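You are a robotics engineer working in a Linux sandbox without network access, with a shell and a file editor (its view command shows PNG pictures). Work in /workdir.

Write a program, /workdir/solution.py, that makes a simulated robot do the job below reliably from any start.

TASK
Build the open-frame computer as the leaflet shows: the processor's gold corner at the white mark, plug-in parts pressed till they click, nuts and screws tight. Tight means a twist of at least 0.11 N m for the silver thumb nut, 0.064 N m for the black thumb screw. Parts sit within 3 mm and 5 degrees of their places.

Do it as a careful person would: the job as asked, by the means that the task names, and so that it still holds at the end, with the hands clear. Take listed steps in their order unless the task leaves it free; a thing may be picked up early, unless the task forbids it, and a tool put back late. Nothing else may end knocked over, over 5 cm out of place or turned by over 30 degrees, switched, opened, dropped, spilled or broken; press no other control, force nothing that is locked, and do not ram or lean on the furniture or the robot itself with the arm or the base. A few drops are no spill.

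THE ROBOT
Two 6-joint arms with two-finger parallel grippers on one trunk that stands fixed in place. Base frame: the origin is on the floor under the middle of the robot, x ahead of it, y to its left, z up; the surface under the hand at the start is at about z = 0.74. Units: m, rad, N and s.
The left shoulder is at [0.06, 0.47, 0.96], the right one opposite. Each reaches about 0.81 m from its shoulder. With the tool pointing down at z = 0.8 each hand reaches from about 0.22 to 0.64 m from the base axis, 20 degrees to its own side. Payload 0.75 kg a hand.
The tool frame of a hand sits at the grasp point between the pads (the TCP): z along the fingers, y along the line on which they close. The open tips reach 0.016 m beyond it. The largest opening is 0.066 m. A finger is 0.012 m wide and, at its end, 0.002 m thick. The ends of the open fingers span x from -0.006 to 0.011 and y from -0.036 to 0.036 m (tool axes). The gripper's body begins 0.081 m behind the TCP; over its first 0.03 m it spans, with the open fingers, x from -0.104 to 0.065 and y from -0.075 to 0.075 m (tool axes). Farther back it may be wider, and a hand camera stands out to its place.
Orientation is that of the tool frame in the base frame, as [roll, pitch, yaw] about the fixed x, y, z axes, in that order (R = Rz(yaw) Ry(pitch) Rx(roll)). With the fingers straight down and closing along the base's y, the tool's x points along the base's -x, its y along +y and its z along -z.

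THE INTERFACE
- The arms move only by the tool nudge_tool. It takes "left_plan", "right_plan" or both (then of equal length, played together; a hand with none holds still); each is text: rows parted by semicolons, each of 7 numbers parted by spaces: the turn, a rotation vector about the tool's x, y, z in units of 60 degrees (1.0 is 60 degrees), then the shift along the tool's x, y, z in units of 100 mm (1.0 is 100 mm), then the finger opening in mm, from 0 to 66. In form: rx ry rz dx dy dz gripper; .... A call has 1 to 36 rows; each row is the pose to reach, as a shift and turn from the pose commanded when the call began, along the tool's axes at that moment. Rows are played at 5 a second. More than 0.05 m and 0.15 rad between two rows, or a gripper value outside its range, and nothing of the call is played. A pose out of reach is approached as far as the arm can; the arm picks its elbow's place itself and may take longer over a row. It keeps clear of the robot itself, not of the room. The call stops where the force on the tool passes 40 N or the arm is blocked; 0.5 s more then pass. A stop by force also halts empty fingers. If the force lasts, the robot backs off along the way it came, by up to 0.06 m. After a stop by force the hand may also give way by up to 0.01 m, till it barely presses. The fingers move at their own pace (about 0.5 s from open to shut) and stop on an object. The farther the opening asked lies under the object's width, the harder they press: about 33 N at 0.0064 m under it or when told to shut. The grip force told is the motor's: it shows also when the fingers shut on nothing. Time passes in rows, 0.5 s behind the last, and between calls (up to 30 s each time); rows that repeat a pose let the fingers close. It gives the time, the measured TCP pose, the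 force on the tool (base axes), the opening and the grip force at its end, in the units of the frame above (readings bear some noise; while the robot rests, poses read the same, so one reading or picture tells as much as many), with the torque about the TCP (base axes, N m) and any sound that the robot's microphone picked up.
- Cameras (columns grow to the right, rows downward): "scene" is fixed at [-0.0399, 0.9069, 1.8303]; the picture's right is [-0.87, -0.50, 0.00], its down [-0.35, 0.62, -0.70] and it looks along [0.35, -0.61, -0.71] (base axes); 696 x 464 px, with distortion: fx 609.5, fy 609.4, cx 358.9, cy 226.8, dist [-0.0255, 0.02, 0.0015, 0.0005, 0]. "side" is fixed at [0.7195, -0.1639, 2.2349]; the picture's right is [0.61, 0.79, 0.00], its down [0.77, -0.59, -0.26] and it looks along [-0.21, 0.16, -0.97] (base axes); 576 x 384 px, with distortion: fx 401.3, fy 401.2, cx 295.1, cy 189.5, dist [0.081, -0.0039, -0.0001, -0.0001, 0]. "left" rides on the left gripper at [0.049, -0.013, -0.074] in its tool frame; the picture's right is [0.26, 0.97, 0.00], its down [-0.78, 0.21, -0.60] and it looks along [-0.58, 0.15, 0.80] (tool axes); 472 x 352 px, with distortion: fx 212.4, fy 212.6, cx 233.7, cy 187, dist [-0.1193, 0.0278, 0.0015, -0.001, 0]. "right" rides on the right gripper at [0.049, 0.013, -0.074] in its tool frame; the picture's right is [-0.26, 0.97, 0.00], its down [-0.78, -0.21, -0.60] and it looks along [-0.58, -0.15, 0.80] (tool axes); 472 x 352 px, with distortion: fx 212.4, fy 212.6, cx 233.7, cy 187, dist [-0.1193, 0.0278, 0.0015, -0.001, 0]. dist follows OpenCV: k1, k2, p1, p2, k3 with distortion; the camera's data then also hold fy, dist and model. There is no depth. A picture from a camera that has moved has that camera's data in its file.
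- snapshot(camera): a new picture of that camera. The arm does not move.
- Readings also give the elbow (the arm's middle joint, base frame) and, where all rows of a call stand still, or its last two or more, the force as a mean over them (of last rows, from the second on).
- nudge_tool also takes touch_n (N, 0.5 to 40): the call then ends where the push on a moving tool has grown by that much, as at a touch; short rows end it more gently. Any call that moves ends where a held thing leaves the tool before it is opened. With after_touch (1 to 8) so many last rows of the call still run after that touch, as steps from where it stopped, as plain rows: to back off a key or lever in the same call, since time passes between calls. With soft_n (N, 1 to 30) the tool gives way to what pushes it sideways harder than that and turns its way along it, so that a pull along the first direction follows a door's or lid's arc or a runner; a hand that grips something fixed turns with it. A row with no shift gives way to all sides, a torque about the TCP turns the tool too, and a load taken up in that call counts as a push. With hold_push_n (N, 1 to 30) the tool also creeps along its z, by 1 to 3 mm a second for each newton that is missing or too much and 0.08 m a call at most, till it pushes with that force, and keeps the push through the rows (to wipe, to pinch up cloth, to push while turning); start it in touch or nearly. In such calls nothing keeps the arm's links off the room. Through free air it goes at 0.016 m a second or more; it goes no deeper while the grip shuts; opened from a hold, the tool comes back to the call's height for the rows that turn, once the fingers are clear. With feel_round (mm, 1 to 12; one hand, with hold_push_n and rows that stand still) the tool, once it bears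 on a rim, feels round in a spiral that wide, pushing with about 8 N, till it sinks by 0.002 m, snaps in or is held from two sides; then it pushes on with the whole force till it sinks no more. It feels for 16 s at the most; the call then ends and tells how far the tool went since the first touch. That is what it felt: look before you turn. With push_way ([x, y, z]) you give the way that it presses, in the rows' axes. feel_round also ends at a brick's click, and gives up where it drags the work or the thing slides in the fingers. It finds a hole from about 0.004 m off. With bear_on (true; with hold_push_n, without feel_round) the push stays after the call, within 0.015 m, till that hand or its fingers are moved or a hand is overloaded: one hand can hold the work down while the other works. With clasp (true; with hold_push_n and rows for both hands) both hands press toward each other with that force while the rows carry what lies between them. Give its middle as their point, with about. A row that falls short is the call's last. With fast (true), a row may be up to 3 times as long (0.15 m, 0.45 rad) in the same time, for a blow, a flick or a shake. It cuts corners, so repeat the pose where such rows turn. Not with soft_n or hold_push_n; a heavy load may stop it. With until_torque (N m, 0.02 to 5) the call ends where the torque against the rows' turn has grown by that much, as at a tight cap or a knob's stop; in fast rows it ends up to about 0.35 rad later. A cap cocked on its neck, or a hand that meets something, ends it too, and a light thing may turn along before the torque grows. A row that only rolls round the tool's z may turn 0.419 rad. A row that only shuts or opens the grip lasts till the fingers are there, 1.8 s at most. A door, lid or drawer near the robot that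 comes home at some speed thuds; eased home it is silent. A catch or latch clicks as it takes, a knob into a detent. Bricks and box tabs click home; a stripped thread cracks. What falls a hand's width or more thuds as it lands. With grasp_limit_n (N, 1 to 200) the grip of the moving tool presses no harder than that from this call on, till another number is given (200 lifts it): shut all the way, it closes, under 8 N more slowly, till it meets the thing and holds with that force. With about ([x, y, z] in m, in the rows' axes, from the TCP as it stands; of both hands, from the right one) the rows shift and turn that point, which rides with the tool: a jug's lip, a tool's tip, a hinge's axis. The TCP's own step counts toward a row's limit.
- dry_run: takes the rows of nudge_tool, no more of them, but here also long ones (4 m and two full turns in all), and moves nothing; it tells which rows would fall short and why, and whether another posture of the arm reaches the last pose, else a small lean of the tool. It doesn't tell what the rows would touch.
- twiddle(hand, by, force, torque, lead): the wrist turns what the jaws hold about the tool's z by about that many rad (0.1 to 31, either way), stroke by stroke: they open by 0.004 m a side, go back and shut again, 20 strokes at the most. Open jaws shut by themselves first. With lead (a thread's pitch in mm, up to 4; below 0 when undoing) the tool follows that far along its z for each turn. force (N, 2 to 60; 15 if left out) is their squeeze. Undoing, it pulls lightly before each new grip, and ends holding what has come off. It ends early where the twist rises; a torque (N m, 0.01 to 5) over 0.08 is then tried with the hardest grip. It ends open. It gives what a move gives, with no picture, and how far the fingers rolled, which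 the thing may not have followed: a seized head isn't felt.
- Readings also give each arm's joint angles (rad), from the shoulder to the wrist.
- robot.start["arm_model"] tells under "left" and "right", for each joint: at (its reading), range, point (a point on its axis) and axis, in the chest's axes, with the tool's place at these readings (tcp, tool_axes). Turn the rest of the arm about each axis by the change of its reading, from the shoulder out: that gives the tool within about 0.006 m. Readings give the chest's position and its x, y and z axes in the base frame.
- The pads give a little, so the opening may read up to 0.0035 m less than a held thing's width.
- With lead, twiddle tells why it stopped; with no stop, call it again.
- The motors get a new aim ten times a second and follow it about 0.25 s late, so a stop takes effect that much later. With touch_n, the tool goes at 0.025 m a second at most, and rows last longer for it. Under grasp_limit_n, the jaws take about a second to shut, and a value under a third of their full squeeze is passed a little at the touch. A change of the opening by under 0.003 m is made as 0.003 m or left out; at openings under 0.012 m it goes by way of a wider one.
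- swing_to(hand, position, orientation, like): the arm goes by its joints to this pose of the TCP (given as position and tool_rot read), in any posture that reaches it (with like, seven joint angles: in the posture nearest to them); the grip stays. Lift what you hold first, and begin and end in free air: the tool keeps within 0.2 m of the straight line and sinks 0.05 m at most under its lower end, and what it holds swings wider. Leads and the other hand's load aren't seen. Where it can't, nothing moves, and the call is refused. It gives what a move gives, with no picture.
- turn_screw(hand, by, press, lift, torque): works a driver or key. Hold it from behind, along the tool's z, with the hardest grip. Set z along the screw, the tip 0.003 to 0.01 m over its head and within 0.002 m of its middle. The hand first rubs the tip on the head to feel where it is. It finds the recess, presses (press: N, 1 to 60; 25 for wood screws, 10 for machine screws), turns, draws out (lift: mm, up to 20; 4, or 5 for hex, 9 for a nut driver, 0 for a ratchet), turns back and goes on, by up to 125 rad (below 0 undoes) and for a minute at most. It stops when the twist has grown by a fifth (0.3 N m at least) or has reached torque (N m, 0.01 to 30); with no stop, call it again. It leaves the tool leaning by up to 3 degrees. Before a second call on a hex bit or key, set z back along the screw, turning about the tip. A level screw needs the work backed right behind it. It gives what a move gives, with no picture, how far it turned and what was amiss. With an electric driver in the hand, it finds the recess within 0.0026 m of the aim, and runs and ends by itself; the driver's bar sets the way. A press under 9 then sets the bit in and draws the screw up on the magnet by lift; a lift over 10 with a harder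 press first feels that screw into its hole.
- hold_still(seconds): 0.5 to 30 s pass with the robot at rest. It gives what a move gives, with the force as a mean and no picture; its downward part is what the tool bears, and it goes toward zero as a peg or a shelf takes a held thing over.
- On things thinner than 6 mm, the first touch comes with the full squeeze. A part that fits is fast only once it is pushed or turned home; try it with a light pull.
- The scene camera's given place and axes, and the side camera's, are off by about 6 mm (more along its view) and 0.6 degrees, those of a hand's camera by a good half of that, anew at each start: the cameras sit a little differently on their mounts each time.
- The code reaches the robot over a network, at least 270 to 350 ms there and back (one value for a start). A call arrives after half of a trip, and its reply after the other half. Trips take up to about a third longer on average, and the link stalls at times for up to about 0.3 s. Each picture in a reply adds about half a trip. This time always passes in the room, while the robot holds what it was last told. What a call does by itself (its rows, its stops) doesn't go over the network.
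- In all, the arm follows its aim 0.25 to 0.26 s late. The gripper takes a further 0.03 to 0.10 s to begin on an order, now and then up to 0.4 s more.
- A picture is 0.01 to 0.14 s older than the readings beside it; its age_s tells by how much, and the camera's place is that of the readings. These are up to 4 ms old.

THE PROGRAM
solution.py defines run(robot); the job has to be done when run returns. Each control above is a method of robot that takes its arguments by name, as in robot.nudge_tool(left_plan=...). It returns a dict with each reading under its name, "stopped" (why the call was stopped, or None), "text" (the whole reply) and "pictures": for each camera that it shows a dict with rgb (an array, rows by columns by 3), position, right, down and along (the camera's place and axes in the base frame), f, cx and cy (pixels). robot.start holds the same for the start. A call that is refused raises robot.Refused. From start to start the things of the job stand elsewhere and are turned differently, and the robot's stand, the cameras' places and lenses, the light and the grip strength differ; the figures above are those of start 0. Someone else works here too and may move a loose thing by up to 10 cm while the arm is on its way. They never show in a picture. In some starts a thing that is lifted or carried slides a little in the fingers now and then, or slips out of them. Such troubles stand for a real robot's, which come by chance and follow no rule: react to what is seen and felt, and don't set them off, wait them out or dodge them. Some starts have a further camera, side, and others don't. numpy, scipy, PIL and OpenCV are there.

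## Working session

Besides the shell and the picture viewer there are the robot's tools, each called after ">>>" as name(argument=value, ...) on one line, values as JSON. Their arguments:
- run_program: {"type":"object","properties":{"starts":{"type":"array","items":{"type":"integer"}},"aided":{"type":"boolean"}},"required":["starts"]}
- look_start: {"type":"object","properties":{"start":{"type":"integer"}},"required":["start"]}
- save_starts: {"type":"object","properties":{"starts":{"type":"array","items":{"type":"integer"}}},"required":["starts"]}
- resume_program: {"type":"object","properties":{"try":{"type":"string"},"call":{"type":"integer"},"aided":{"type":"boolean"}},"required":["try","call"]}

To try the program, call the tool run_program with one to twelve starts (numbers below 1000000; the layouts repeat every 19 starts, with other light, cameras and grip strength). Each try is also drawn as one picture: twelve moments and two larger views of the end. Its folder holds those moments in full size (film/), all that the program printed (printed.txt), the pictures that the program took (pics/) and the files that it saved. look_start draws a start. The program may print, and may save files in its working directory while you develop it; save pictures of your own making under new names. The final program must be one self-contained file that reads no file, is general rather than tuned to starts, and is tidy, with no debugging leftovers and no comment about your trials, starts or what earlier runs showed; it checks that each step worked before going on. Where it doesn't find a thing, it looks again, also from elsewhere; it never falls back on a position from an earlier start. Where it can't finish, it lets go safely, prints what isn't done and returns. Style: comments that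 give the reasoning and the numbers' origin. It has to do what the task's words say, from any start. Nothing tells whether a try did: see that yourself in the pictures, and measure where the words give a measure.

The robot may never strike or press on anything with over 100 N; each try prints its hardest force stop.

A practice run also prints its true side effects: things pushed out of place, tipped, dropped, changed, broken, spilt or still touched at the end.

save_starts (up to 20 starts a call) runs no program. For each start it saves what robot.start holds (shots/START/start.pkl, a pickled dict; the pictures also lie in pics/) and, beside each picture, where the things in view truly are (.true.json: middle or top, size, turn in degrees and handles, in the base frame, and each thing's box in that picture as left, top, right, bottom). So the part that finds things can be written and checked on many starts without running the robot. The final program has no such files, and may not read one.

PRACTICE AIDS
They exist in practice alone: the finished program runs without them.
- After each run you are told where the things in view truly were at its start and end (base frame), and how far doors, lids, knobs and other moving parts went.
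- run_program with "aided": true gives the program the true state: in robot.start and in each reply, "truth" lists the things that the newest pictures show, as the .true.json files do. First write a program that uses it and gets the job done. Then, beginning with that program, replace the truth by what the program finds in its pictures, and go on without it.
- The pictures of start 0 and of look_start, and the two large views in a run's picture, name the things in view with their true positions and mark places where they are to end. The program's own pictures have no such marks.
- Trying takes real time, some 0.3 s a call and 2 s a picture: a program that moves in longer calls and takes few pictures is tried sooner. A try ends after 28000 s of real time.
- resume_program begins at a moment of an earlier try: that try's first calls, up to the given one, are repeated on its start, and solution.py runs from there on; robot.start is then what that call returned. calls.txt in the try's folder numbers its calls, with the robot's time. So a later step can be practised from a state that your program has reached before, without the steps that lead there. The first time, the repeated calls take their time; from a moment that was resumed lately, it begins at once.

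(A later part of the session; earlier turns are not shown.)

```bash
cd /workdir; cat src/i_*.py
```

```text
# ----------------------------------------------------------------------------------------------
# Finding things.
# ----------------------------------------------------------------------------------------------

# Where each part stands in its holder, if it is there.
HOLDERS = {
    'processor': ('left tray', at(-115.4, 55.5, 14.4)), 'heat shield': ('left tray', at(-55, 55, 6)),
    'memory 1': ('left tray', at(-50, -40, 6)), 'memory 2': ('left tray', at(-50, -88, 6)),
    'disk': ('left tray', at(100, -75, 6)), 'socket frame': ('right tray', at(-50, 45, 14)),
    'sound card': ('right tray', at(20.1, -8.2, 7)), 'fan': ('left tray', at(10, 50, 6)),
    'cooler': ('left tray', at(114.5, 50, 6)), 'graphics card': ('right tray', at(90.6, 23.9, 7))}


@functools.cache
def as_sought(name):
    """A holder is plain grey, so it is sought together with the parts that are always in it."""
    solids = PARTS[name].shape.solids
    for other, (holder, T) in list(HOLDERS.items())[:7]:
        if holder == name:
            solids = solids + placed(PARTS[other.rstrip(' 12')].shape.solids, T[:3, 3] / MM)
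    return Part(Shape(solids)) if name.endswith('tray') else PARTS[name]


class MAP:
    """A grid over the bench, for maps of heights above the table."""
    LOW, STEP, SHAPE = np.array([0.1, -0.7]), 3 * MM, (300, 467)

    @classmethod
    def cells(cls, points):
        cells = np.clip(np.rint((points[..., :2] - cls.LOW) / cls.STEP), 0, np.subtract(cls.SHAPE, 1)).astype(np.int32)
        return cells[..., 0], cells[..., 1]


Guess = collections.namedtuple('Guess', 'merit T belief')


class Finder(Mover):
    GOOD = 0.38  # the merit of a right guess is 0.4 to 0.75, that of a wrong one mostly under 0.35

    def evidence(self, views):
        return [Evidence(self.refresh(view)) for view in views]

    def heights(self, skip):
        """The height of the known things over each cell of the map."""
        heights = np.zeros(MAP.SHAPE, np.float32)
        solids = [apply(thing.T, corners) for thing in self.things.values() if thing.found and thing is not skip
                  for corners in thing.part.shape.corners]
        for corners in sorted(solids, key=lambda corners: corners[:, 2].max()):
            cv2.fillConvexPoly(heights, cv2.convexHull(np.column_stack(MAP.cells(corners)[::-1])), corners[:, 2].max() - TABLE)
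        return heights

    def map_clutter(self, views):
        """Marks where the pictures show something else than the table or a tray, such as a cable."""
        xy = MAP.LOW + np.moveaxis(np.indices(MAP.SHAPE), 0, -1) * MAP.STEP
        points, odd, seen = np.insert(xy, 2, TABLE, axis=2), 0, 0.1
        for e in self.evidence(views):
            pixels, depth = e.view.project(points)
            sight = e.view.inside(pixels) & (depth > 0.05) & (depth < e.view.lookup(e.depth, pixels) + 15 * MM)
            odd, seen = odd + sight * (e.view.lookup(e.known - e.anything, pixels) < -2), seen + sight
        self.clutter = (cv2.blur(odd / seen, (3, 3)) > 0.4).astype(np.float32)

    def confirm(self, thing, view):
        """Makes sure that a view shows a thing where it is believed to be."""
        fit = self.track(thing, view)
        self.note('confirm', thing.name, fit.quality, fit.weight)
        if fit.quality < 0.16:
            raise Trouble(f'the {thing.kind} is not where it was')

    def find(self, thing):
        self.seek(thing, self.home_region(thing))

    def oddness(self, thing):
        """From 0 to 2: how far a loose thing is from lying as it can, and how deep it is in something else."""
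        tilt = np.arccos(np.clip((thing.part.rests @ (thing.T @ thing.part.likes)[:, 2, :3].T).max(), -1, 1))
        points = apply(thing.T, thing.part.cloud)
        gaps = [points[:, 2] - TABLE, *(t.part.shape.gap(apply(inv(t.T), points))
                                        for t in self.things.values() if t.found and t is not thing)]
        return np.clip(tilt / (25 * DEG) - 0.3, 0, 1) + np.clip(abs(np.min(gaps)) / (6 * MM) - 0.5, 0, 1)

    def weigh(self, thing, evidence, T, cov, J=None, lying=True):
        """Tries a pose in the views that show most of it. Its merit is mainly the share of edges that fit."""
        before, shape = self.belief.saved(), thing.part.shape
        self.put(thing, T, cov, J)
        seen = np.array([e.score(shape, T[None])[1][0] for e in evidence])
        fits = [self.track(thing, evidence[k].view, 0.1) for k in np.argsort(-seen)[:3] if seen[k] >= 0.15 * seen.max()]
        gain, pixels = np.sum([e.score(shape, (e.T @ inv(self.refresh(e.view).T) @ thing.T)[None]) for e in evidence], 0)[:, 0]
        edges = sum(fit.quality * fit.weight for fit in fits) / (sum(fit.weight for fit in fits) + 10)
        merit = edges + 0.06 * gain / (pixels + 30) - (0.1 * self.oddness(thing) if thing.part.loose and lying else 0)
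        guess = Guess(merit, thing.T, self.belief.saved())
        self.belief.restore(before)
        thing.found = False
        return guess

    def guesses(self, thing, evidence, places, count=6):
        """Poses near these places, the best first."""
        part = as_sought(thing.kind)
        if part.loose:
            yaws, cov = np.arange(0, 360, 15), spread(0.1 * part.shape.radius / MM + 1.5, 9)
        else:  # These stand flat on the table and roughly face the robot.
            yaws, cov = np.arange(-45, 46, 15), spread(np.array([20, 20, 0.3]), np.array([0.1, 0.1, 5]))
        found = sorted((search(part, evidence, place, count, yaws) for place in places), key=lambda poses: -poses[0][0])
        found = [[(score, T) for score, T in poses if part.loose or T[0, 0] > 0.6] for poses in found]
        poses = [T for rank, poses in enumerate(found) for _, T in poses[:max(1, count - 3 * rank)]]
        return sorted((self.weigh(thing, evidence, T, cov) for T in poses), key=lambda guess: -guess.merit)

    def adopt(self, thing, guess, least):
        if guess.merit > least:
            self.belief.restore(guess.belief)
            thing.found = True
        return thing.found

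    def in_holder(self, thing):
        holder, local = HOLDERS[thing.name]
        holder = self.things[holder]
        return holder.T @ local, spread(1.2, 1.5), lever(holder.T[:3, :3] @ local[:3, 3]) @ holder.J

    def glance(self, arm, *things):
        """A picture from where the hand is. The fixed things in it tell where that is; then the named things are fitted."""
        view = self.view(arm)
        for name in ('frame', 'left tray', 'right tray'):
            if self.things[name].found:
                self.track(self.things[name], view, 0.3)
        view.fits = [self.track(thing, view) for thing in things]
        return view

    def look(self, target, distance, elevations=(75, 60, 45), points=None, earlier=(), arms=None, skip=None):
        """Looks at a place with the hand that is better placed, and from another side than in the earlier views."""
        def price(cameras):
            ways = -cameras[:, :3, 2]
            return sum(2.5 * np.exp((ways @ -view.T[:3, 2] - 1) / 0.12) for view in earlier)

        arms = arms or sorted(self.arms, key=lambda arm: norm(arm.shoulder - target))
        for arm, farther in itertools.product(arms, (0, 0.04, 0.1)):
            if not arm.held:
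                with contextlib.suppress(Trouble):
                    self.clear_for(arm, target)
                    self.go(arm, self.viewpoint(arm, target, distance + farther, elevations, points, price, skip), arm.OPEN)
                    return self.glance(arm)
        raise Trouble('no place to look from')

    def seek(self, thing, region, views=()):
        """Finds a loose thing: from afar, then from near by and from other sides until one pose clearly wins."""
        thing.found, views, part = False, list(views), thing.part
        distance = np.clip(0.115 + 1.5 * part.shape.radius, 0, 0.27)
        low, high = np.array(region)
        spots = (low + (high - low) * share for share in itertools.cycle([(0.5, 0.5), (0.3, 0.8), (0.7, 0.2), (0.3, 0.2), (0.7, 0.8)]))
        for attempt in range(11):
            guesses, near = [], []
            if views:
                evidence = self.evidence(views[-4:])
                guesses = self.guesses(thing, evidence, seeds(part.shape, evidence, region, 3 if part.shape.radius > 0.03 else 5))
            if guesses:
                best = guesses[0]
                middle = apply(best.T, part.shape.centre)
                near = [view for view in views if hasattr(view, 'aim') and norm(view.aim - middle) < 0.02 + part.shape.radius / 2]
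                rival = max((g.merit for g in guesses if apart(part, g.T, best.T) > 0.45), default=0)
                self.note('seek', thing.name, attempt, best.merit, rival, len(near), middle, best.T[2, :3])
                if near and best.merit - rival > (0.12, 0.06, 0)[min(len(near), 3) - 1] and self.adopt(thing, best, self.GOOD - 0.02 * len(near)):
                    return
            if guesses and best.merit > 0.2 and len(near) < 3:
                # While the hand goes there, the guess stands in as an obstacle.
                self.put(thing, best.T, spread(5, 5))
                points = apply(best.T, part.cloud[::7])
                views.append(self.look(middle, distance, points=points[points[:, 2] > middle[2]], earlier=near, skip=thing))
                views[-1].aim, thing.found = middle, False
            else:
                views.append(self.look(np.r_[next(spots), TABLE], 0.27, (80, 65), earlier=views[-2:]))
        raise Trouble(f'the {thing.kind} was not found')

    def find_fixed(self, name, region, views, least):
        thing = self.things[name]
        for attempt in range(4):
            evidence = self.evidence(views[-4:])
            guesses = self.guesses(thing, evidence, seeds(as_sought(name).shape, evidence, region, 2), 5)
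            if guesses and self.adopt(thing, guesses[0], least):
                return
            views.append(self.look(np.r_[np.mean(region, 0), TABLE], 0.36, (70, 55), earlier=views[-2:]))
        raise Trouble(f'the {name} was not found')

    def survey(self):
        """Looks over the bench from above the tallest thing, and finds everything on it."""
        views = {arm: [self.view(arm, self.link.start['pictures'][arm.side])] for arm in self.arms}
        for arm in self.arms:
            self.track_fingers(views[arm][0])
            views[arm].append(self.look(np.array([0.41, 0.06 * arm.sign, TABLE]), 0.36, (70, 60), arms=[arm]))
            self.track_fingers(views[arm][1])
            if arm.side == 'left':
                self.find_fixed('frame', ((0.25, -0.25), (0.6, 0.25)), views[arm], 0.5)
            middle = apply(self.things['frame'].T, FRAME.centre)[:2]
            for shift, distance, elevations in (((0, 0.31), 0.36, (80, 70)), ((0.17, 0.33), 0.34, (65, 55))):
                views[arm].append(self.look(np.r_[middle + shift * np.array([1, arm.sign]), TABLE], distance, elevations, arms=[arm]))
            beside = middle + [0, 0.31 * arm.sign]
            self.find_fixed(arm.side + ' tray', (beside - 0.12, beside + 0.12), views[arm], 0.42)
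            evidence = self.evidence(views[arm][1:])
            for name, (holder, _) in HOLDERS.items():
                if holder == arm.side + ' tray':
                    self.adopt(self.things[name], self.weigh(self.things[name], evidence, *self.in_holder(self.things[name])), 0.22)
        left, right = self.arms
        for name, region, arm, least in (('leaflet', ((0.6, -0.5), (0.9, 0.1)), right, 0.8), ('cloth', ((0.6, -0.1), (0.95, 0.5)), left, 0.2)):
            with contextlib.suppress(Trouble):
                self.find_fixed(name, region, views[arm][:], least)
        for thing in sorted(self.things.values(), key=lambda thing: -thing.part.shape.radius):
            if thing.part.loose and not thing.found and not thing.part.round:
                arm = self.arms[HOLDERS.get(thing.name, ['right'])[0].startswith('right')]
                self.seek(thing, self.home_region(thing), views[arm])
        self.map_clutter(views[left][1:] + views[right][1:])
        self.floor = TABLE

    def home_region(self, thing):
        """Round the holder that a part belongs to, as far as it may have tumbled."""
        holder, local = HOLDERS.get(thing.name, ('right tray', at(-120, 0, 0)))
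        place = (self.things[holder].T @ local)[:2, 3]
        reach = (0.2, 0.2) if thing.name in HOLDERS else (0.13, 0.22)
        return np.maximum(place - reach, (0.17, -0.6)), np.minimum(place + reach, (0.8, 0.6))
```

```bash
cd /workdir; cat src/j_*.py
```

```text
# ----------------------------------------------------------------------------------------------
# Choosing grips. A part that lies the wrong way up or too far off is set down once or twice on
# its way, and taken anew.
# ----------------------------------------------------------------------------------------------

Leg = collections.namedtuple('Leg', 'cost arm grip opening goal last')
BACK = 45 * MM  # a hand comes and leaves along its fingers by this much


def backed(hand, distance):
    return hand @ pose(p=-Z * distance)


class Planner(Finder):
    SET_DOWN = 3.0  # the price of one more grip; leaning the hand by 40 degrees costs 1

    @staticmethod
    def reach_costs(arm, hands):
        """A price for each pose of the hand, by reach alone. A level hand is clumsier than one that points down."""
        costs = np.full(hands.shape[:-2], np.inf)
        lowest = (hands[..., 2, :3] @ np.vstack([BODY.outline, TIP]).T).min(-1) + hands[..., 2, 3]
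        able = (lowest > TABLE - MM) & (np.linalg.norm(apply(hands, -Z * arm.HAND) - arm.shoulder, axis=-1) < 0.62)
        hands = hands[able]
        costs[able] = (sum(effort(arm.joints_for(h)) for h in (hands, backed(hands, BACK), moved(hands, Z * BACK))) / 3
                       + 2 * np.maximum(hands[:, 2, 2] + 0.5, 0))
        return costs

    def grip_room(self, arm, hand, width, obstacles, margins):
        """The widest of some openings that fits at a grip, and the room that it leaves."""
        q = arm.joints_for(np.array([backed(hand, d) for d in (0, 8 * MM, 20 * MM, BACK)]))
        rooms = [(self.hand_room(arm, q, opening, obstacles).min(), opening)
                 for opening in np.minimum(width + 2 * MM * np.array(margins), arm.OPEN)]
        return max(rooms, key=lambda r: min(r[0], 3 * MM) + 0.1 * r[1])

    def spots(self, thing, count=500):
        """Random poses in which a part can stand on a bare, flat piece of the table or of a tray."""
        part, heights = thing.part, self.heights(thing)
        window = np.ones((7, 7), np.uint8)
        high = cv2.dilate(np.maximum(heights, self.clutter), window)
        low = cv2.erode(heights, window)
        turns = np.array([aligning(up, Z) for up in part.stands])
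        R = rz(RANDOM.uniform(0, 360, 12 * count)) @ turns[RANDOM.integers(len(turns), size=12 * count)]
        xy = RANDOM.uniform((0.24, -0.52), (0.68, 0.52), (len(R), 2))
        poses = resting(part.shape, R, xy, 0)
        under = MAP.cells(apply(poses, part.cloud[::max(1, len(part.cloud) // 120)]))
        top, bottom = high[under].max(1), low[under].min(1)
        flat = (top - bottom < 1.5 * MM) & (top < 8 * MM)
        return moved(poses[flat], top[flat, None] * Z)[:count]

    def chain(self, thing, goals, spots):
        """The first leg of the cheapest way to one of the goals, if need be by way of some of the spots."""
        part, poses = thing.part, np.concatenate([thing.T[None], spots, goals])
        ways = [(arm, grip) for arm in self.arms for grip in part.grips]
        if thing.arm:
            ways.append((thing.arm, Grip(*[inv(thing.estimate.value)] * 2, thing.arm.width, 0)))
        take, give = (np.hstack([self.reach_costs(arm, poses[:, None] @ np.array([grip[side] for _, grip in group]))
                                 for arm, group in itertools.groupby(ways, lambda way: way[0])]) for side in (0, 1))
        take += [grip.price for _, grip in ways]
        give[0] = np.inf
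        give[1:1 + len(spots)] += self.SET_DOWN + np.linalg.norm(spots[:, :3, 3] - poses[0, :3, 3], axis=1)[:, None]
        openings, tested = {}, set()
        if thing.arm:
            take[0], take[1:, -1], take[0, -1] = np.inf, np.inf, 0
            tested.add((0, 0, len(ways) - 1))
        obstacles = self.obstacles(thing.arm or self.arms[0], [thing], other=False)

        # Room is costly to test, so it is only tested along the chain that looks best, until one has passed.
        for _ in range(900):
            left = np.where(np.arange(len(poses)) > len(spots), 0, np.inf)
            for _ in range(3 if len(spots) else 0):
                left = np.minimum(left, (take + (give + left[:, None]).min(0)).min(1))
            onward = (give + left[:, None]).min(0)
            cost, stops, p = (take[0] + onward).min(), [], 0
            if cost == np.inf:
                break
            while p <= len(spots):
                k = np.argmin(take[p] + onward)
                stops += [(0, p, k), (1, p := np.argmin(give[:, k] + left), k)]
            if tested.issuperset(stops):
                _, p, k = stops[1]
                return Leg(cost, *ways[k], openings.get((0, k)), poses[p], p > len(spots))
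            for giving, p, k in set(stops) - tested:
                arm, grip = ways[k]
                hand = poses[p] @ grip[giving]
                if giving:
                    room = min(self.grip_room(arm, hand, grip.width, obstacles, [margin])[0] for margin in (0, 4))
                else:
                    room, openings[p, k] = self.grip_room(arm, hand, grip.width, obstacles + [(part.shape, poses[p])], (10, 7, 5))
                (take, give)[giving][p, k] += np.exp(-room / (2 * MM)) if room > -MM else np.inf
                tested.add((giving, p, k))
        return Leg(np.inf, *[None] * 5)

    def plan(self, thing, goals):
        leg = self.chain(thing, goals, goals[:0])
        for _ in range(3):
            if leg.cost > self.SET_DOWN + 2 and thing.part.stands:
                leg = min(leg, self.chain(thing, goals, self.spots(thing)), key=lambda leg: leg.cost)
            if leg.arm:
                return leg
        raise Trouble(f'no way to take the {thing.kind} to its place')

    def best_hand(self, hands, prices, width, skip=()):
        """The arm that is best placed for one of these poses of the hand, and which one."""
        obstacles = self.obstacles(self.arms[0], skip, other=False)
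        costs = np.array([self.reach_costs(arm, hands) + prices + 0.05 * travel(arm.q, arm.joints_for(hands)) for arm in self.arms])
        for a, k in zip(*np.unravel_index(np.argsort(costs, axis=None)[:np.isfinite(costs).sum()], costs.shape)):
            if self.grip_room(self.arms[a], hands[k], width, obstacles, [0])[0] > 0:
                return self.arms[a], k
        raise Trouble('no hand can reach there')


# ----------------------------------------------------------------------------------------------
# Taking a part, and setting it down.
# ----------------------------------------------------------------------------------------------

class Handler(Planner):
    def settle(self, arm, wanted, things, sideways, upward, tries=5):
        """Brings the hand to the pose wanted(), which gets better known with each look at these things.

        Each wobble leaves the joints a little elsewhere, by some 0.5 mm sideways and 2 mm in height.
        """
        seen = None
        for attempt in range(tries):
            self.slide(arm, wanted(), wobble=1.6)
            arm.resync(0.8 / (attempt + 1))
            if seen is None or norm(arm.hand[:3, 3] - seen) > 4 * MM:
                view, seen = self.glance(arm, *things), arm.hand[:3, 3]
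                self.note('fits', [(fit.quality, fit.weight) for fit in view.fits])
            off = change(arm.hand, wanted())
            self.note('settle', off[:3] / MM, off[3:] / DEG)
            if max((norm(off[:2]) + 0.02 * norm(off[3:])) / sideways, abs(off[2]) / upward) < 1 + 0.15 * attempt:
                break
        return view

    def push(self, arm, hand, forces, point, wobble=1.2):
        """Aims at a pose and leans down beyond it, so that the soft joints give these forces (one a row) through a point."""
        forces = -Z * np.array(forces, float)[:, None]
        q = np.broadcast_to(arm.joints_for(hand), (len(forces), 6))
        wrenches = np.c_[forces, np.cross(point - arm.hand[:3, 3], forces)]
        rows = q - arm.sag(q[-1]) + wrenches @ arm.jacobian(q[-1]) * arm.GIVE
        arm.play(arm.wobbling(rows, wobble, 4))

    def fingers_to(self, arm, opening, rows=2):
        arm.play([arm.ik(arm.command)] * rows, opening)

    def approach(self, arm, thing, grip, opening):
        """Puts the open fingers round a thing, guided by the hand's own camera."""
        self.clear_for(arm, thing.T[:3, 3])
        self.go(arm, arm.joints_for(backed(thing.T @ grip, BACK)), arm.OPEN)
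        self.confirm(thing, self.glance(arm))
        arm.opening = opening
        depth = TIP[2] - apply(inv(grip), thing.part.cloud)[:, 2].clip(-0.01).min()
        self.settle(arm, lambda: backed(thing.T @ grip, depth + 5 * MM), [thing], 2.5 * MM, 5 * MM, 2)
        self.settle(arm, lambda: thing.T @ grip, [thing], 1.2 * MM, max(0.8 * MM, depth / 6), 7)

    def pick(self, thing, leg):
        arm, grip = leg.arm, leg.grip
        self.approach(arm, thing, grip.hand, leg.opening)
        self.fingers_to(arm, max(grip.width - 12 * MM, 0), 4)
        self.note('shut', arm.width * 1e3, grip.width * 1e3)
        self.check_grip(arm, grip.width)
        self.attach(thing, arm, grip.hand)
        if grip.carried is grip.hand:
            self.slide(arm, moved(arm.hand, Z * self.lift(thing)), 10 * MM)
            self.loosen_grip(thing)
            self.glance(arm, thing)
        else:
            self.hoist(thing, grip)
        self.note('lifted', arm.width * 1e3, change(inv(grip.carried), thing.estimate.value) / np.repeat([MM, DEG], 3))
        self.check_grip(arm, grip.width)

    @staticmethod
    def check_grip(arm, width):
        """The pads give, so the opening reads 1 to 3.5 mm less than what they hold."""
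        if not -5.5 * MM < arm.width - width < 3.5 * MM:
            raise Trouble('the fingers do not hold the part')

    def lift(self, thing):
        """How far a thing has to rise to be free of what is round it."""
        heights = np.arange(20, 65, 5) * MM
        points = apply(moved(thing.T, heights[:, None] * Z), thing.part.cloud)
        rooms = self.room(points, 0, self.obstacles(thing.arm, other=False))
        return heights[np.argmax(np.minimum(rooms, 12 * MM))]

    def hoist(self, thing, grip):
        """Draws one end of a part straight up till it dangles, with the fingers pointing down as far as they can."""
        arm = thing.arm
        length = np.ptp(thing.part.shape.outline @ grip.carried[:3, 2])
        self.slide(arm, moved(arm.hand, Z * 25 * MM), 10 * MM)
        tip, upright = np.r_[arm.tip[:2], TABLE + length + 45 * MM], turn_of(aligning(arm.hand[:3, 2], -Z))
        share, shift = (a.ravel() for a in np.meshgrid(np.linspace(0, 1, 9), np.arange(0, 0.25, 0.01)))
        inward = unit((arm.shoulder - tip) * [1, 1, 0]) * shift[:, None]
        q = arm.joints_for(pose(turn(share[:, None] * upright) @ arm.hand[:3, :3], tip + inward) @ pose(p=-TIP))
        path = self.through([arm.q, q[np.argmin(effort(q) - 3 * share + shift / 0.08 + 0.3 * travel(arm.q, q))]])
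        self.follow(arm, path, 14 * MM)
        self.find_swing(thing, grip.carried, np.arange(-90, 91, 12))

    def find_swing(self, thing, grip, angles):
        """Finds how far a thing has swung about the line between the pads."""
        arm = thing.arm
        self.detach(arm)
        thing.found = False
        evidence = self.evidence([self.glance(arm)])
        poses = np.array([turned(arm.hand @ inv(grip), arm.hand[:3, 1] * angle * DEG, apply(arm.hand, TIP * 0.7)) for angle in angles])
        guesses = []
        for T in poses[np.argsort(-evidence[0].score(thing.part.shape, poses)[0])[:6]]:
            about = lever(T[:3, 3] - arm.tip) @ both(arm.hand[:3, :3])
            guesses.append(self.weigh(thing, evidence, T, about @ spread(np.array([3, 1, 3]), np.array([2, 8, 2])) @ about.T,
                                      lever(T[:3, 3] - arm.hand[:3, 3]) @ arm.errors(arm.q), lying=False))
        self.note('swing', [(g.merit, change(arm.hand @ inv(grip), g.T)[3:] @ arm.hand[:3, 1] / DEG) for g in guesses])
        self.adopt(thing, max(guesses, key=lambda guess: guess.merit), -np.inf)
        self.attach(thing, arm, grip)

    def attach(self, thing, arm, grip):
        """From here on the thing rides with the hand. Shutting has turned its faces to the pads and centred it."""
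        hand, T = arm.hand, thing.T
        J = both(hand[:3, :3].T) @ (thing.J - lever(T[:3, 3] - hand[:3, 3]) @ arm.errors(arm.q))
        local = inv(hand) @ T
        face = (local @ grip)[:3, 1]
        local = turned(local, turn_of(aligning(face, Y)), np.zeros(3))
        local = moved(local, -Y * (local @ grip)[1, 3])
        about = lever(local[:3, 3])
        keep = about @ np.diag([1, 0, 1, 0, 1, 0]) @ np.linalg.inv(about)
        self.belief.redefine(thing.estimate, local, keep @ J, about @ spread(np.array([1, 0.8, 1]), np.array([1.2, 3, 1.2])) @ about.T)
        thing.arm, arm.held = arm, thing

    def loosen_grip(self, thing, size=1.0):
        """A thing may have slid between the pads, or swung about them."""
        about = lever(thing.estimate.value[:3, 3] - TIP / 2)
        self.belief.loosen(thing.estimate, about @ spread(np.array([1, 0.1, 1]) * size, np.array([0.2, 3, 0.2]) * size) @ about.T)

    def detach(self, arm):
        thing = arm.held
        self.put(thing, thing.T, spread(1.5, 2), thing.J)
        thing.arm = arm.held = None

    def hand_for(self, arm, T):
        """The hand's pose that puts what it holds at T."""
        return T @ inv(arm.held.estimate.value)

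    def release(self, arm):
        """Opens by 4 mm a side and backs off."""
        self.fingers_to(arm, min(arm.width + 9 * MM, arm.OPEN))
        if arm.held:
            self.detach(arm)
        self.slide(arm, backed(arm.hand, BACK))

    def set_down(self, thing, leg):
        arm = thing.arm
        self.clear_for(arm, leg.goal[:3, 3])
        self.go(arm, arm.joints_for(self.hand_for(arm, moved(leg.goal, Z * 30 * MM))))
        self.loosen_grip(thing, 2)
        self.glance(arm, thing)
        self.settle(arm, lambda: self.hand_for(arm, moved(leg.goal, Z * 8 * MM)), [thing], 4 * MM, 5 * MM, 3)
        self.push(arm, self.hand_for(arm, leg.goal), [0, 0, 1, 2, 3], apply(thing.T, thing.part.centre))
        self.push(arm, arm.hand, [1.5], apply(thing.T, thing.part.centre))
        self.release(arm)
        self.belief.loosen(thing.estimate, spread(3, 4))
        self.confirm(thing, self.glance(arm))
```

```bash
cd /workdir; cat src/k_*.py; cat dev/wrap.py dev/mock.py dev/logs.py dev/show.py dev/build.py
```

```text
# ----------------------------------------------------------------------------------------------
# Building the computer.
# ----------------------------------------------------------------------------------------------

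# A part's seat on its base, and two heights above the seat (mm): where the part meets the rim of
# its place, and where it has surely got in. twist is what a thread is tightened to (N m).
Step = collections.namedtuple('Step', 'name seat entry inside clicks twist base', defaults=(False, 0, 'frame'))
STEPS = [
    Step('processor', at(0, 0, 21.4), 2.6, 1.2),
    Step('socket frame', at(0, 0, 24.1), 13, 11),
    Step('nut 1', at(0, -44, 30.1), 6.6, 5.5, twist=0.15),
    Step('nut 2', at(0, 44, 30.1), 6.6, 5.5, twist=0.15),
    Step('heat shield', at(53, 0, 21.5), 3.2, 2.4, True),
    Step('memory 1', at(5, 92.2, 19.2), 5.6, 4.2, True),
    Step('memory 2', at(5, 118.2, 19.2), 5.6, 4.2, True),
    Step('cooler', at(0, 0, 26.4), 3.7, 2.8, True),
    Step('fan', at(-35, 0, 31), 32, 29, True, base='cooler'),
    Step('sound card', at(153, -39.8, 18.6), 7.2, 5.6, True),
    Step('graphics card', at(90, -8, 18.6), 7.2, 5.6, True),
    Step('screw 1', at(98, -116.6, 114.6), 10, 8.8, twist=0.088),
    Step('screw 2', at(160.5, -116.6, 114.6), 10, 8.8, twist=0.088),
    Step('disk', at(115, 166.1, 9), 20.4, 18.6, True)]


def leaning_hands(point, leans):
    """Poses of the hand with its tips on a point, at every yaw and leaning every way by these angles; and the angles."""
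    options = [(lean, way, yaw) for lean in leans for way in (range(0, 360, 30) if lean else [0]) for yaw in range(0, 360, 15)]
    lean, way, yaw = np.array(options, float).T
    return pose(rz(way) @ ry(180 + lean) @ rz(way - yaw), point) @ pose(p=-TIP), lean


class Builder(Handler):
    def seats(self, step):
        """The poses that count as seated, in the base's frame."""
        part = self.things[step.name].part
        return step.seat @ (pose(rz(np.arange(0, 360, 30))) if part.round else part.likes)

    def offset(self, step):
        """How far a part is from its seat: the shift (mm, along the base's axes) and the angle (degrees)."""
        thing = self.things[step.name]
        local = inv(self.things[step.base].T) @ thing.T
        d = min((change(seat, local) for seat in self.seats(step)), key=lambda d: norm(d[3:]))
        return d[:3] / MM, (angle_between(local[:3, 2], Z) if thing.part.round else norm(d[3:])) / DEG

    def report(self, word, step):
        arm = self.things[step.name].arm
        self.note(word, *self.offset(step), *((arm.reply[arm.side + '_contact_force'], arm.width * 1e3) if arm else ()))

    def watch(self, arm, thing, down):
        """Sends the other hand to look on from the side: a hand's own camera hardly sees a flat part swing between the pads."""
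        other, points = self.other(arm), apply(thing.T, thing.part.cloud[::5])
        points = points[points[:, 2] < np.median(points[:, 2])]

        def price(cameras):
            return 2 * (1 - np.abs(cameras[:, :3, 2] @ arm.hand[:3, 1]))

        for distance in np.array([0, 0.05, 0.12]) + 0.15 + thing.part.shape.radius:
            with contextlib.suppress(Trouble):
                self.go(other, self.viewpoint(other, points.mean(0) - Z * down / 2, distance, (40, 30, 50), points, price, thing,
                                              [(BODY, moved(arm.hand, -Z * down))]), other.OPEN)
                return [other, arm]
        return [arm]

    def look_on(self, arms, step):
        things = [self.things[name] for name in (step.base, step.name) if name != 'frame']
        if things[-1].arm:
            self.loosen_grip(things[-1], 1.5)
        fits = [self.glance(arm, *things).fits[-1] for arm in arms]
        self.note('looked', [(fit.quality, fit.weight) for fit in fits])
        return max(fit.quality for fit in fits)

    def feel_in(self, step, wanted):
        """Sets a part lightly on the rim of its place, and moves it round in growing rings until it sinks in."""
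        thing = self.things[step.name]
        self.push(thing.arm, wanted(step.entry), [0, 0, 0, 1, 2, 3], thing.T[:3, 3], 1.5)
        self.report('down', step)
        drift, n = np.zeros(3), np.arange(16)
        for k in range(4):
            shift, _ = self.offset(step)
            if shift[2] < step.inside:
                break
            drift -= 0.5 * self.things[step.base].T[:3, :2] @ shift[:2] * MM
            ring = (spin(2, n * 0.55 + k) @ X) * (1.2 + 0.6 * k) * MM * np.minimum(1, np.minimum(n + 1, 15 - n) / 2)[:, None]
            self.push(thing.arm, moved(wanted(max(step.entry, shift[2] - 1)), drift + ring), [3] * len(n), thing.T[:3, 3], 1.5)
            self.report('ring', step)

    def press(self, arm, hand, point, most, clicks):
        """Presses harder step by step until a catch is heard to take, then eases off. The robot stops by itself at 40 N."""
        force = 2
        with contextlib.suppress(Stopped):
            while self.link.clicks == clicks and force < most and (arm.hand - hand)[2, 3] > -6 * MM:
                self.push(arm, hand, force + np.array([1.5, 3, 4.5]), point)
                force += 4.5
                self.note('press', force, (arm.hand - hand)[:3, 3] / MM, arm.reply[arm.side + '_contact_force'])
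                if norm(arm.reply[arm.side + '_contact_force']) > 32:
                    break
            self.push(arm, arm.hand, np.linspace(force, 1, 4)[1:], point)

    def insert(self, step, seat):
        """Puts the held part into its place, presses it home if it has a catch, and lets go."""
        thing, base = self.things[step.name], self.things[step.base]
        arm, things, clicks = thing.arm, [base, thing][step.base == 'frame':], self.link.clicks
        # The fan's top ends level with the cooler's, so the fingers must leave it 10 mm short.
        last = 10 if step.name == 'fan' else step.inside - 1 if step.twist else 0

        def wanted(height):
            return self.hand_for(arm, moved(base.T @ seat, Z * height * MM))

        self.clear_for(arm, base.T[:3, 3], (base.T @ seat)[:3, 3])
        self.go(arm, arm.joints_for(wanted(step.entry + 27)))
        arms = self.watch(arm, thing, (step.entry + 27) * MM)
        self.look_on(arms, step)
        self.report('over', step)
        for attempt in range(3):
            # The memory's slots have posts at their ends that stand 10 mm above the rim.
            hover = step.entry + (13 if thing.kind == 'memory' else 7)
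            self.settle(arm, lambda: wanted(hover), things, 1.0 * MM, 3.5 * MM, 4)
            self.look_on(arms[:1], step)
            self.report('hover', step)
            if norm(self.offset(step)[0][:2]) > 1.8 or self.offset(step)[1] > 2:
                self.settle(arm, lambda: wanted(hover), things, 1.0 * MM, 3.5 * MM, 3)
            self.feel_in(step, wanted)
            self.look_on(arms, step)
            self.report('seen', step)
            shift, angle = self.offset(step)
            if shift[2] > step.entry + 1 or norm(shift[:2]) > 3 or angle > 7:
                continue
            heights = np.r_[np.arange(shift[2], last, -2), last]
            self.push(arm, np.array([wanted(height) for height in heights]), [3] * len(heights), thing.T[:3, 3], 1.5)
            self.report('slid', step)
            if step.clicks and not last:
                self.press(arm, wanted(0), thing.T[:3, 3], 22, clicks)
            if self.link.clicks > clicks:
                break
            self.look_on(arms, step)
            self.report('home?', step)
            if self.offset(step)[0][2] < max(last + 2, min(step.inside, 3)):
                if not step.clicks:
                    self.push(arm, arm.hand, [2, 1], thing.T[:3, 3])
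                break
        else:
            self.slide(arm, wanted(step.entry + 27))
            raise Trouble(f'the {thing.kind} does not go in')
        if step.twist and arm.hand[2, 2] < -0.995:
            return arms
        self.release(arm)
        if self.link.clicks > clicks:
            self.put_on(thing, base, seat, spread(0.7, 1))
        elif step.name == 'fan':
            self.put_on(thing, base, moved(seat, Z * 4 * MM), spread(np.array([1, 1, 5]), 1.5))
        return arms

    def press_top(self, step):
        """Presses a part home with the shut fingertips."""
        thing = self.things[step.name]
        top = np.r_[thing.part.centre[:2], thing.part.shape.high[:, 2].max()]
        hands, lean = leaning_hands(apply(thing.T, top), (0, 10, 20, 30))
        # The tips are longest along the tool's x, so that goes across a narrow top.
        long_side = thing.T[:3, np.argmax(np.ptp(thing.part.shape.outline, axis=0)[:2])]
        arm, k = self.best_hand(hands, (lean / 20) ** 2 + 2 * np.abs(hands[:, :3, 0] @ long_side), 4 * MM, [thing])
        local = inv(thing.T) @ hands[k]
        self.clear_for(arm, thing.T[:3, 3])
        self.go(arm, arm.joints_for(moved(thing.T @ local, Z * 35 * MM)), 35 * MM)
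        self.look_on([arm], step)
        arm.opening = 3 * MM
        self.settle(arm, lambda: moved(thing.T @ local, Z * 9 * MM), [], 1.2 * MM, 4 * MM)
        clicks = self.link.clicks
        self.push(arm, thing.T @ local, [0, 0, 1, 2, 3], arm.tip)
        self.press(arm, moved(thing.T @ local, -Z * max(self.offset(step)[0][2] - 1, 0) * MM), arm.tip, 30, clicks)
        self.slide(arm, moved(arm.hand, Z * 35 * MM))

    def tighten(self, step):
        thing = self.things[step.name]
        if not thing.arm:
            grip = thing.part.grips[0]
            head = apply(thing.T, apply(grip.hand, TIP * 0.75) * Z - Z * 4 * MM)
            hands, lean = leaning_hands(head, (0, 4, 8, 12, 16, 20))
            arm, k = self.best_hand(hands, lean / 3, grip.width + 10 * MM, [thing])
            local = inv(pose(p=thing.T[:3, 3])) @ hands[k]
            self.approach(arm, thing, inv(thing.T) @ hands[k], grip.width + 14 * MM)
        else:
            arm = thing.arm
            self.detach(arm)
        self.note('twist', arm.side, arm.hand[:3, 2], (arm.hand - thing.T)[:3, 3] * 1e3, arm.q)
        for by in (3, 6, 12, 25, 25):
            arm.take(self.link.call('twiddle', hand=arm.side, by=by, force=15, torque=step.twist, lead=1.0))
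            arm.command, arm.opening = arm.fk(arm.q - arm.sag(arm.q)), arm.width
            self.belief.loosen(thing.estimate, spread(np.array([0.5, 0.5, 3]), 2))
            self.look_on([self.other(arm), arm], step)
            self.report('twiddled', step)
            self.note('tool', arm.hand[:3, 2], (arm.hand - thing.T)[:3, 3] * 1e3, arm.q)
            if 'twist' in arm.reply['text'] or 'tight' in arm.reply['text']:
                break
        self.slide(arm, backed(arm.hand, BACK))

    def install(self, step):
        thing, base, clicks = self.things[step.name], self.things[step.base], self.link.clicks
        for _ in range(5):
            if not thing.found:
                self.find(thing)
            lift = Z * step.inside * MM * bool(step.twist or step.name == 'fan')
            leg = self.plan(thing, moved(base.T @ self.seats(step), lift))
            self.note('LEG', step.name, leg.arm.side, leg.cost, leg.last, (thing.T @ leg.grip.hand)[:3, 2], (leg.goal @ leg.grip.carried)[:3, 2],
                      leg.goal[:3, 3], leg.goal[2, :3], leg.grip.hand is leg.grip.carried)
            if not thing.arm:
                self.pick(thing, leg)
                if norm(change(inv(leg.grip.carried), thing.estimate.value)[3:]) > 10 * DEG:
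                    continue
            if leg.last:
                break
            self.set_down(thing, leg)
        else:
            raise Trouble(f'the {thing.kind} could not be turned the right way up')
        arms = self.insert(step, inv(base.T) @ moved(leg.goal, -lift))
        if step.twist:
            self.look_on(arms, step)
            self.tighten(step)
        if step.clicks and self.link.clicks == clicks:
            self.look_on(arms, step)
            self.report('unlatched', step)
            self.press_top(step)
        self.look_on(arms, step)
        self.report('DONE', step)


# ---- development wrapper ----
import pickle, os, time, traceback, glob, json
START = int(os.getcwd().split('start')[-1].split('_')[0]) if 'start' in os.getcwd() else -1
def fmt(w):
    if isinstance(w, (float, np.floating)): return '%.3g' % w
    if isinstance(w, (list, tuple, np.ndarray)): return '[' + ' '.join(fmt(x) if not isinstance(x, (float, np.floating)) else '%g' % round(float(x), 3 if np.abs(np.array(w, float)).max() < 1 else 1) for x in w) + ']'
    return str(w)
class Tap:
    def __init__(s, robot):
        s.robot, s.start, s.n, s.t = robot, robot.start, 0, robot.start['t']
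        s.log = open('log.txt', 'w'); s.calls = open('calls.pkl', 'wb'); s.Refused = getattr(robot, 'Refused', Exception); s.truth = {}
    def __getattr__(s, name):
        def call(**kw):
            r = getattr(s.robot, name)(**kw); s.n += 1; s.t = r.get('t') or s.t; s.last = r
            for t in r.get('truth') or []:
                if isinstance(t, dict): s.truth.setdefault(t['name'], []).append((s.t, t))
            extra = [l for l in r.get('text', '').split('\n') if l and not l.startswith(('t:', 'left', 'right', 'chest', 'stops so far'))]
            if name != 'snapshot' and (extra or r.get('stopped')): s.say('  *', name, r.get('stopped'), ' / '.join(extra)[:400])
            pickle.dump((s.n, name, kw, {k: v for k, v in r.items() if k != 'pictures'}), s.calls); s.calls.flush()
            return r
        return call
    def say(s, *w): s.log.write('%d %.0f ' % (s.n, s.t) + ' '.join(fmt(x) for x in w) + '\n'); s.log.flush()
def snapshot_state(B):
    return dict(belief=B.belief.saved(), floor=B.floor, clutter=np.packbits(B.clutter > 0) if hasattr(B, 'clutter') else None, things={k: (t.found, t.arm and t.arm.side, {a: b for a, b in vars(t).items() if a not in ('estimate', 'arm', 'found')}) for k, t in B.things.items()},
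                arms=[{a: b for a, b in vars(arm).items() if isinstance(b, (np.ndarray, float, int))} for arm in B.arms])
def restore_state(B, st):
    B.belief.restore(st['belief']); B.floor = st['floor']
    if st.get('clutter') is not None: B.clutter = np.unpackbits(st['clutter'])[:np.prod(MAP.SHAPE)].reshape(MAP.SHAPE).astype(np.float32)
    for arm, d in zip(B.arms, st['arms']): vars(arm).update(d); arm.held = None
    for k, (f, side, d) in st['things'].items():
        t = B.things[k]; vars(t).update(d); t.found = f; t.arm = side and B.arms[side == 'right']
        if t.arm: t.arm.held = t
def make(cls, robot):
    tap = Tap(robot); resumed = robot.start['t'] > 0; os.makedirs('/workdir/states', exist_ok=True)
    if resumed: tap.start = pickle.load(open(f'/workdir/shots/{START % 19}/start.pkl', 'rb'))
    class Dev(cls):
        def note(s, *w): tap.say(*w)
        def view(s, arm, picture=None):
            picture = picture or s.link.call('snapshot', camera=arm.side)['pictures'][arm.side]
            pickle.dump(dict(n=tap.n, side=arm.side, pic=picture, state=snapshot_state(s)), views); views.flush()
            return super().view(arm, picture)
        def mark(s, label):
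            s.fingers_to(s.arms[0], s.arms[0].opening, 1)
            pickle.dump((label, snapshot_state(s)), open(f'/workdir/states/{START}_{tap.t:.1f}.pkl', 'wb')); tap.say('MARK', label)
    views = open('views.pkl', 'wb'); B = Dev(tap); B.label = None; B.tap = tap
    if resumed:
        f = min(glob.glob(f'/workdir/states/{START}_*.pkl'), key=lambda f: abs(float(f.split('_')[-1][:-4]) - robot.start['t']))
        B.label, st = pickle.load(open(f, 'rb')); restore_state(B, st); tap.say('resumed', f, B.label)
        for arm in B.arms: arm.reply = robot.start
    return B
from replay import *
class Mock:
    Refused=KeyError
    """ideal kinematic robot"""
    def __init__(s,n):
        s.start=pickle.load(open(f'/workdir/shots/{n}/start.pkl','rb')); s.o=dict(s.start); s.rows=0; s.calls=0; s.pics=0
        s.cmd={k:S.pose(S.Rotation.from_euler('xyz',s.o[k+'_tool_rot']).as_matrix(),s.o[k+'_position']) for k in('left','right')}
    def nudge_tool(s,**kw):
        for k in('left','right'):
            if k+'_plan' in kw:
                R=np.array([[float(x) for x in r.split()] for r in kw[k+'_plan'].split(';')]); T=S.pose(S.turn(R[:,:3]*np.pi/3),R[:,3:6]/10)
                A=np.concatenate([[np.eye(4)],T]); D=S.inv(A[:-1])@A[1:]
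                a,b=np.linalg.norm(D[:,:3,3],axis=1).max(),np.linalg.norm(S.turn_of(D[:,:3,:3]),axis=1).max()
                assert kw.get('fast') or (a<.05 and b<.15),(a,b)
                s.cmd[k]=s.cmd[k]@T[-1]; s.o=dict(s.o); s.o[k+'_position']=s.cmd[k][:3,3]; s.o[k+'_tool_rot']=S.Rotation.from_matrix(s.cmd[k][:3,:3]).as_euler('xyz'); s.o[k+'_width']=R[-1,6]/1000
                s.rows+=len(R); s.calls+=1; s.o['t']+=len(R)*.2+.85
        return s.o
    def snapshot(s,camera): s.pics+=1; return s.start
from replay import *
def folder(n): return glob.glob(f'/workdir/runs/011_start{n}')[0] if n==3 or n>=10 else f'/workdir/runs/010_start{n}'
def load(n):
    B=S.Finder(Fake(n)); L=pickle.load(open(folder(n)+'/log.pkl','rb')); return B,L
def step(B,l):
    arm=B.arms[l['side']=='right']; o=B.arms[l['side']=='left']
    arm.take(reply(l)); return B.view(arm,l['pic'])
def err(A,B_,shape=None):
    c=np.zeros(3) if shape is None else shape.centre
    return np.r_[(S.apply(A,c)-S.apply(B_,c))*1e3,np.degrees(S.norm(S.turn_of(A[:3,:3]@B_[:3,:3].T)))]
def state(n,f="st"):
    B,L=load(n); V={l['side'][0]+l['tag']:step(B,l) for l in L}
    st,fd=pickle.load(open(f"/tmp/{f}{n}.pkl",'rb')); B.belief.restore(st)
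    for k in fd: B.things[k].found=True
    return B,V
def zoom(v,p,names,half=.09,size=300):
    px,d=v.project(np.array(p)); r=half*v.f/d; sc=size/2/r
    im=overlay(v,names,3); c=(px+.5)*3
    M=np.array([[sc/3,0,size/2-c[0]*sc/3],[0,sc/3,size/2-c[1]*sc/3]])
    return cv2.warpAffine(im,M,(size,size),flags=cv2.INTER_AREA)[::-1,::-1]
"""show.py RUN n,n,n [names] [half] : pictures of a run with the fitted models"""
from replay import *
from mock import Mock
import os
S=build.load('z'); _c=os.getcwd(); os.chdir('/tmp'); exec(open('/workdir/dev/wrap.py').read(),S.__dict__); os.chdir(_c)
import replay; replay.S=S
def records(f):
    with open(f,'rb') as h:
        while True:
            try: yield pickle.load(h)
            except EOFError: return
def rundir(r): return r if os.path.isdir(r) else glob.glob(f'/workdir/runs/*{r.split("_")[0]}_start{r.split("_")[1]}')[0]
def views(r): return {v['n']:v for v in records(rundir(r)+'/views.pkl')}
def calls(r): return {c[0]:c for c in records(rundir(r)+'/calls.pkl')}
def bench(r,rec,cls=None):
    B=(cls or getattr(S,'Builder',S.Handler))(Mock(int(rundir(r).split('start')[-1].split('_')[0])%19)); S.restore_state(B,rec['state']); return B,B.arms[rec['side']=='right']
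def zoomed(v,p,names,half=.05,size=380):
    px,d=v.project(np.array(p)); r=half*v.f/d; sc=size/2/r; k=4 if sc>3 else 2
    im=overlay(v,names,k) if names else cv2.resize((255*(v.rgb/255.)**(1/1.4)).astype(np.uint8),None,fx=k,fy=k,interpolation=cv2.INTER_CUBIC); c=(px+.5)*k
    return np.ascontiguousarray(cv2.warpAffine(im,np.array([[sc/k,0,size/2-c[0]*sc/k],[0,sc/k,size/2-c[1]*sc/k]]),(size,size))[::-1,::-1])
def grid(ims,cols=4):
    ims=list(ims)
    while len(ims)%cols and len(ims)>cols: ims.append(ims[0]*0)
    save(np.vstack([np.hstack(ims[i:i+cols]) for i in range(0,len(ims),cols)]))
def label(im,t): cv2.putText(im,str(t),(4,16),0,.55,(255,255,0),1); return im
def truths(r,name):
    for n,c in calls(r).items():
        for t in c[3].get('truth') or []:
            if name in t['name']: yield n,t['centre'],t['yaw'],t['tilt']
if __name__=='__main__':
    ims=[]; names=sys.argv[2].split(','); half=float(sys.argv[3])/1000
    for spec in sys.argv[1].split('+'):
        r,ns=spec.split(':'); V=views(r)
        for n in (min(V,key=lambda k:abs(k-int(x))) for x in ns.split(",")):
            B,arm=bench(r,V[n]); B.link.robot.snapshot=lambda camera:{'pictures':{camera:V[n]['pic']}}
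            th=[B.things[k] for k in names]; v=B.refresh(B.glance(arm,*[t for t in th if t.found]))
            nm=[k for k in names if k in v.scene] if len(sys.argv)<5 else []
            ims.append(label(zoomed(v,S.apply(th[0].T,th[0].part.shape.centre),nm,half) if half else np.ascontiguousarray(overlay(v,nm or [arm.side+' fingers'],1)[::-1,::-1][40:-40,40:-40]),f'{r} {n}'))
    grid(ims,4 if half else 3)
"""concatenate the sources into one module"""
import sys,glob,types
def text(files): return ''.join(open(f).read() for f in files)
def load(upto='z'):
    m=types.ModuleType('S'); 
    for f in sorted(glob.glob('/workdir/src/*.py')):
        if f.split('/')[-1][0]<=upto: exec(compile(open(f).read(),f,'exec'),m.__dict__)
    return m
if __name__=='__main__':
    open('/workdir/solution.py','w').write(text(sorted(glob.glob('/workdir/src/*.py'))+sys.argv[1:]))
```

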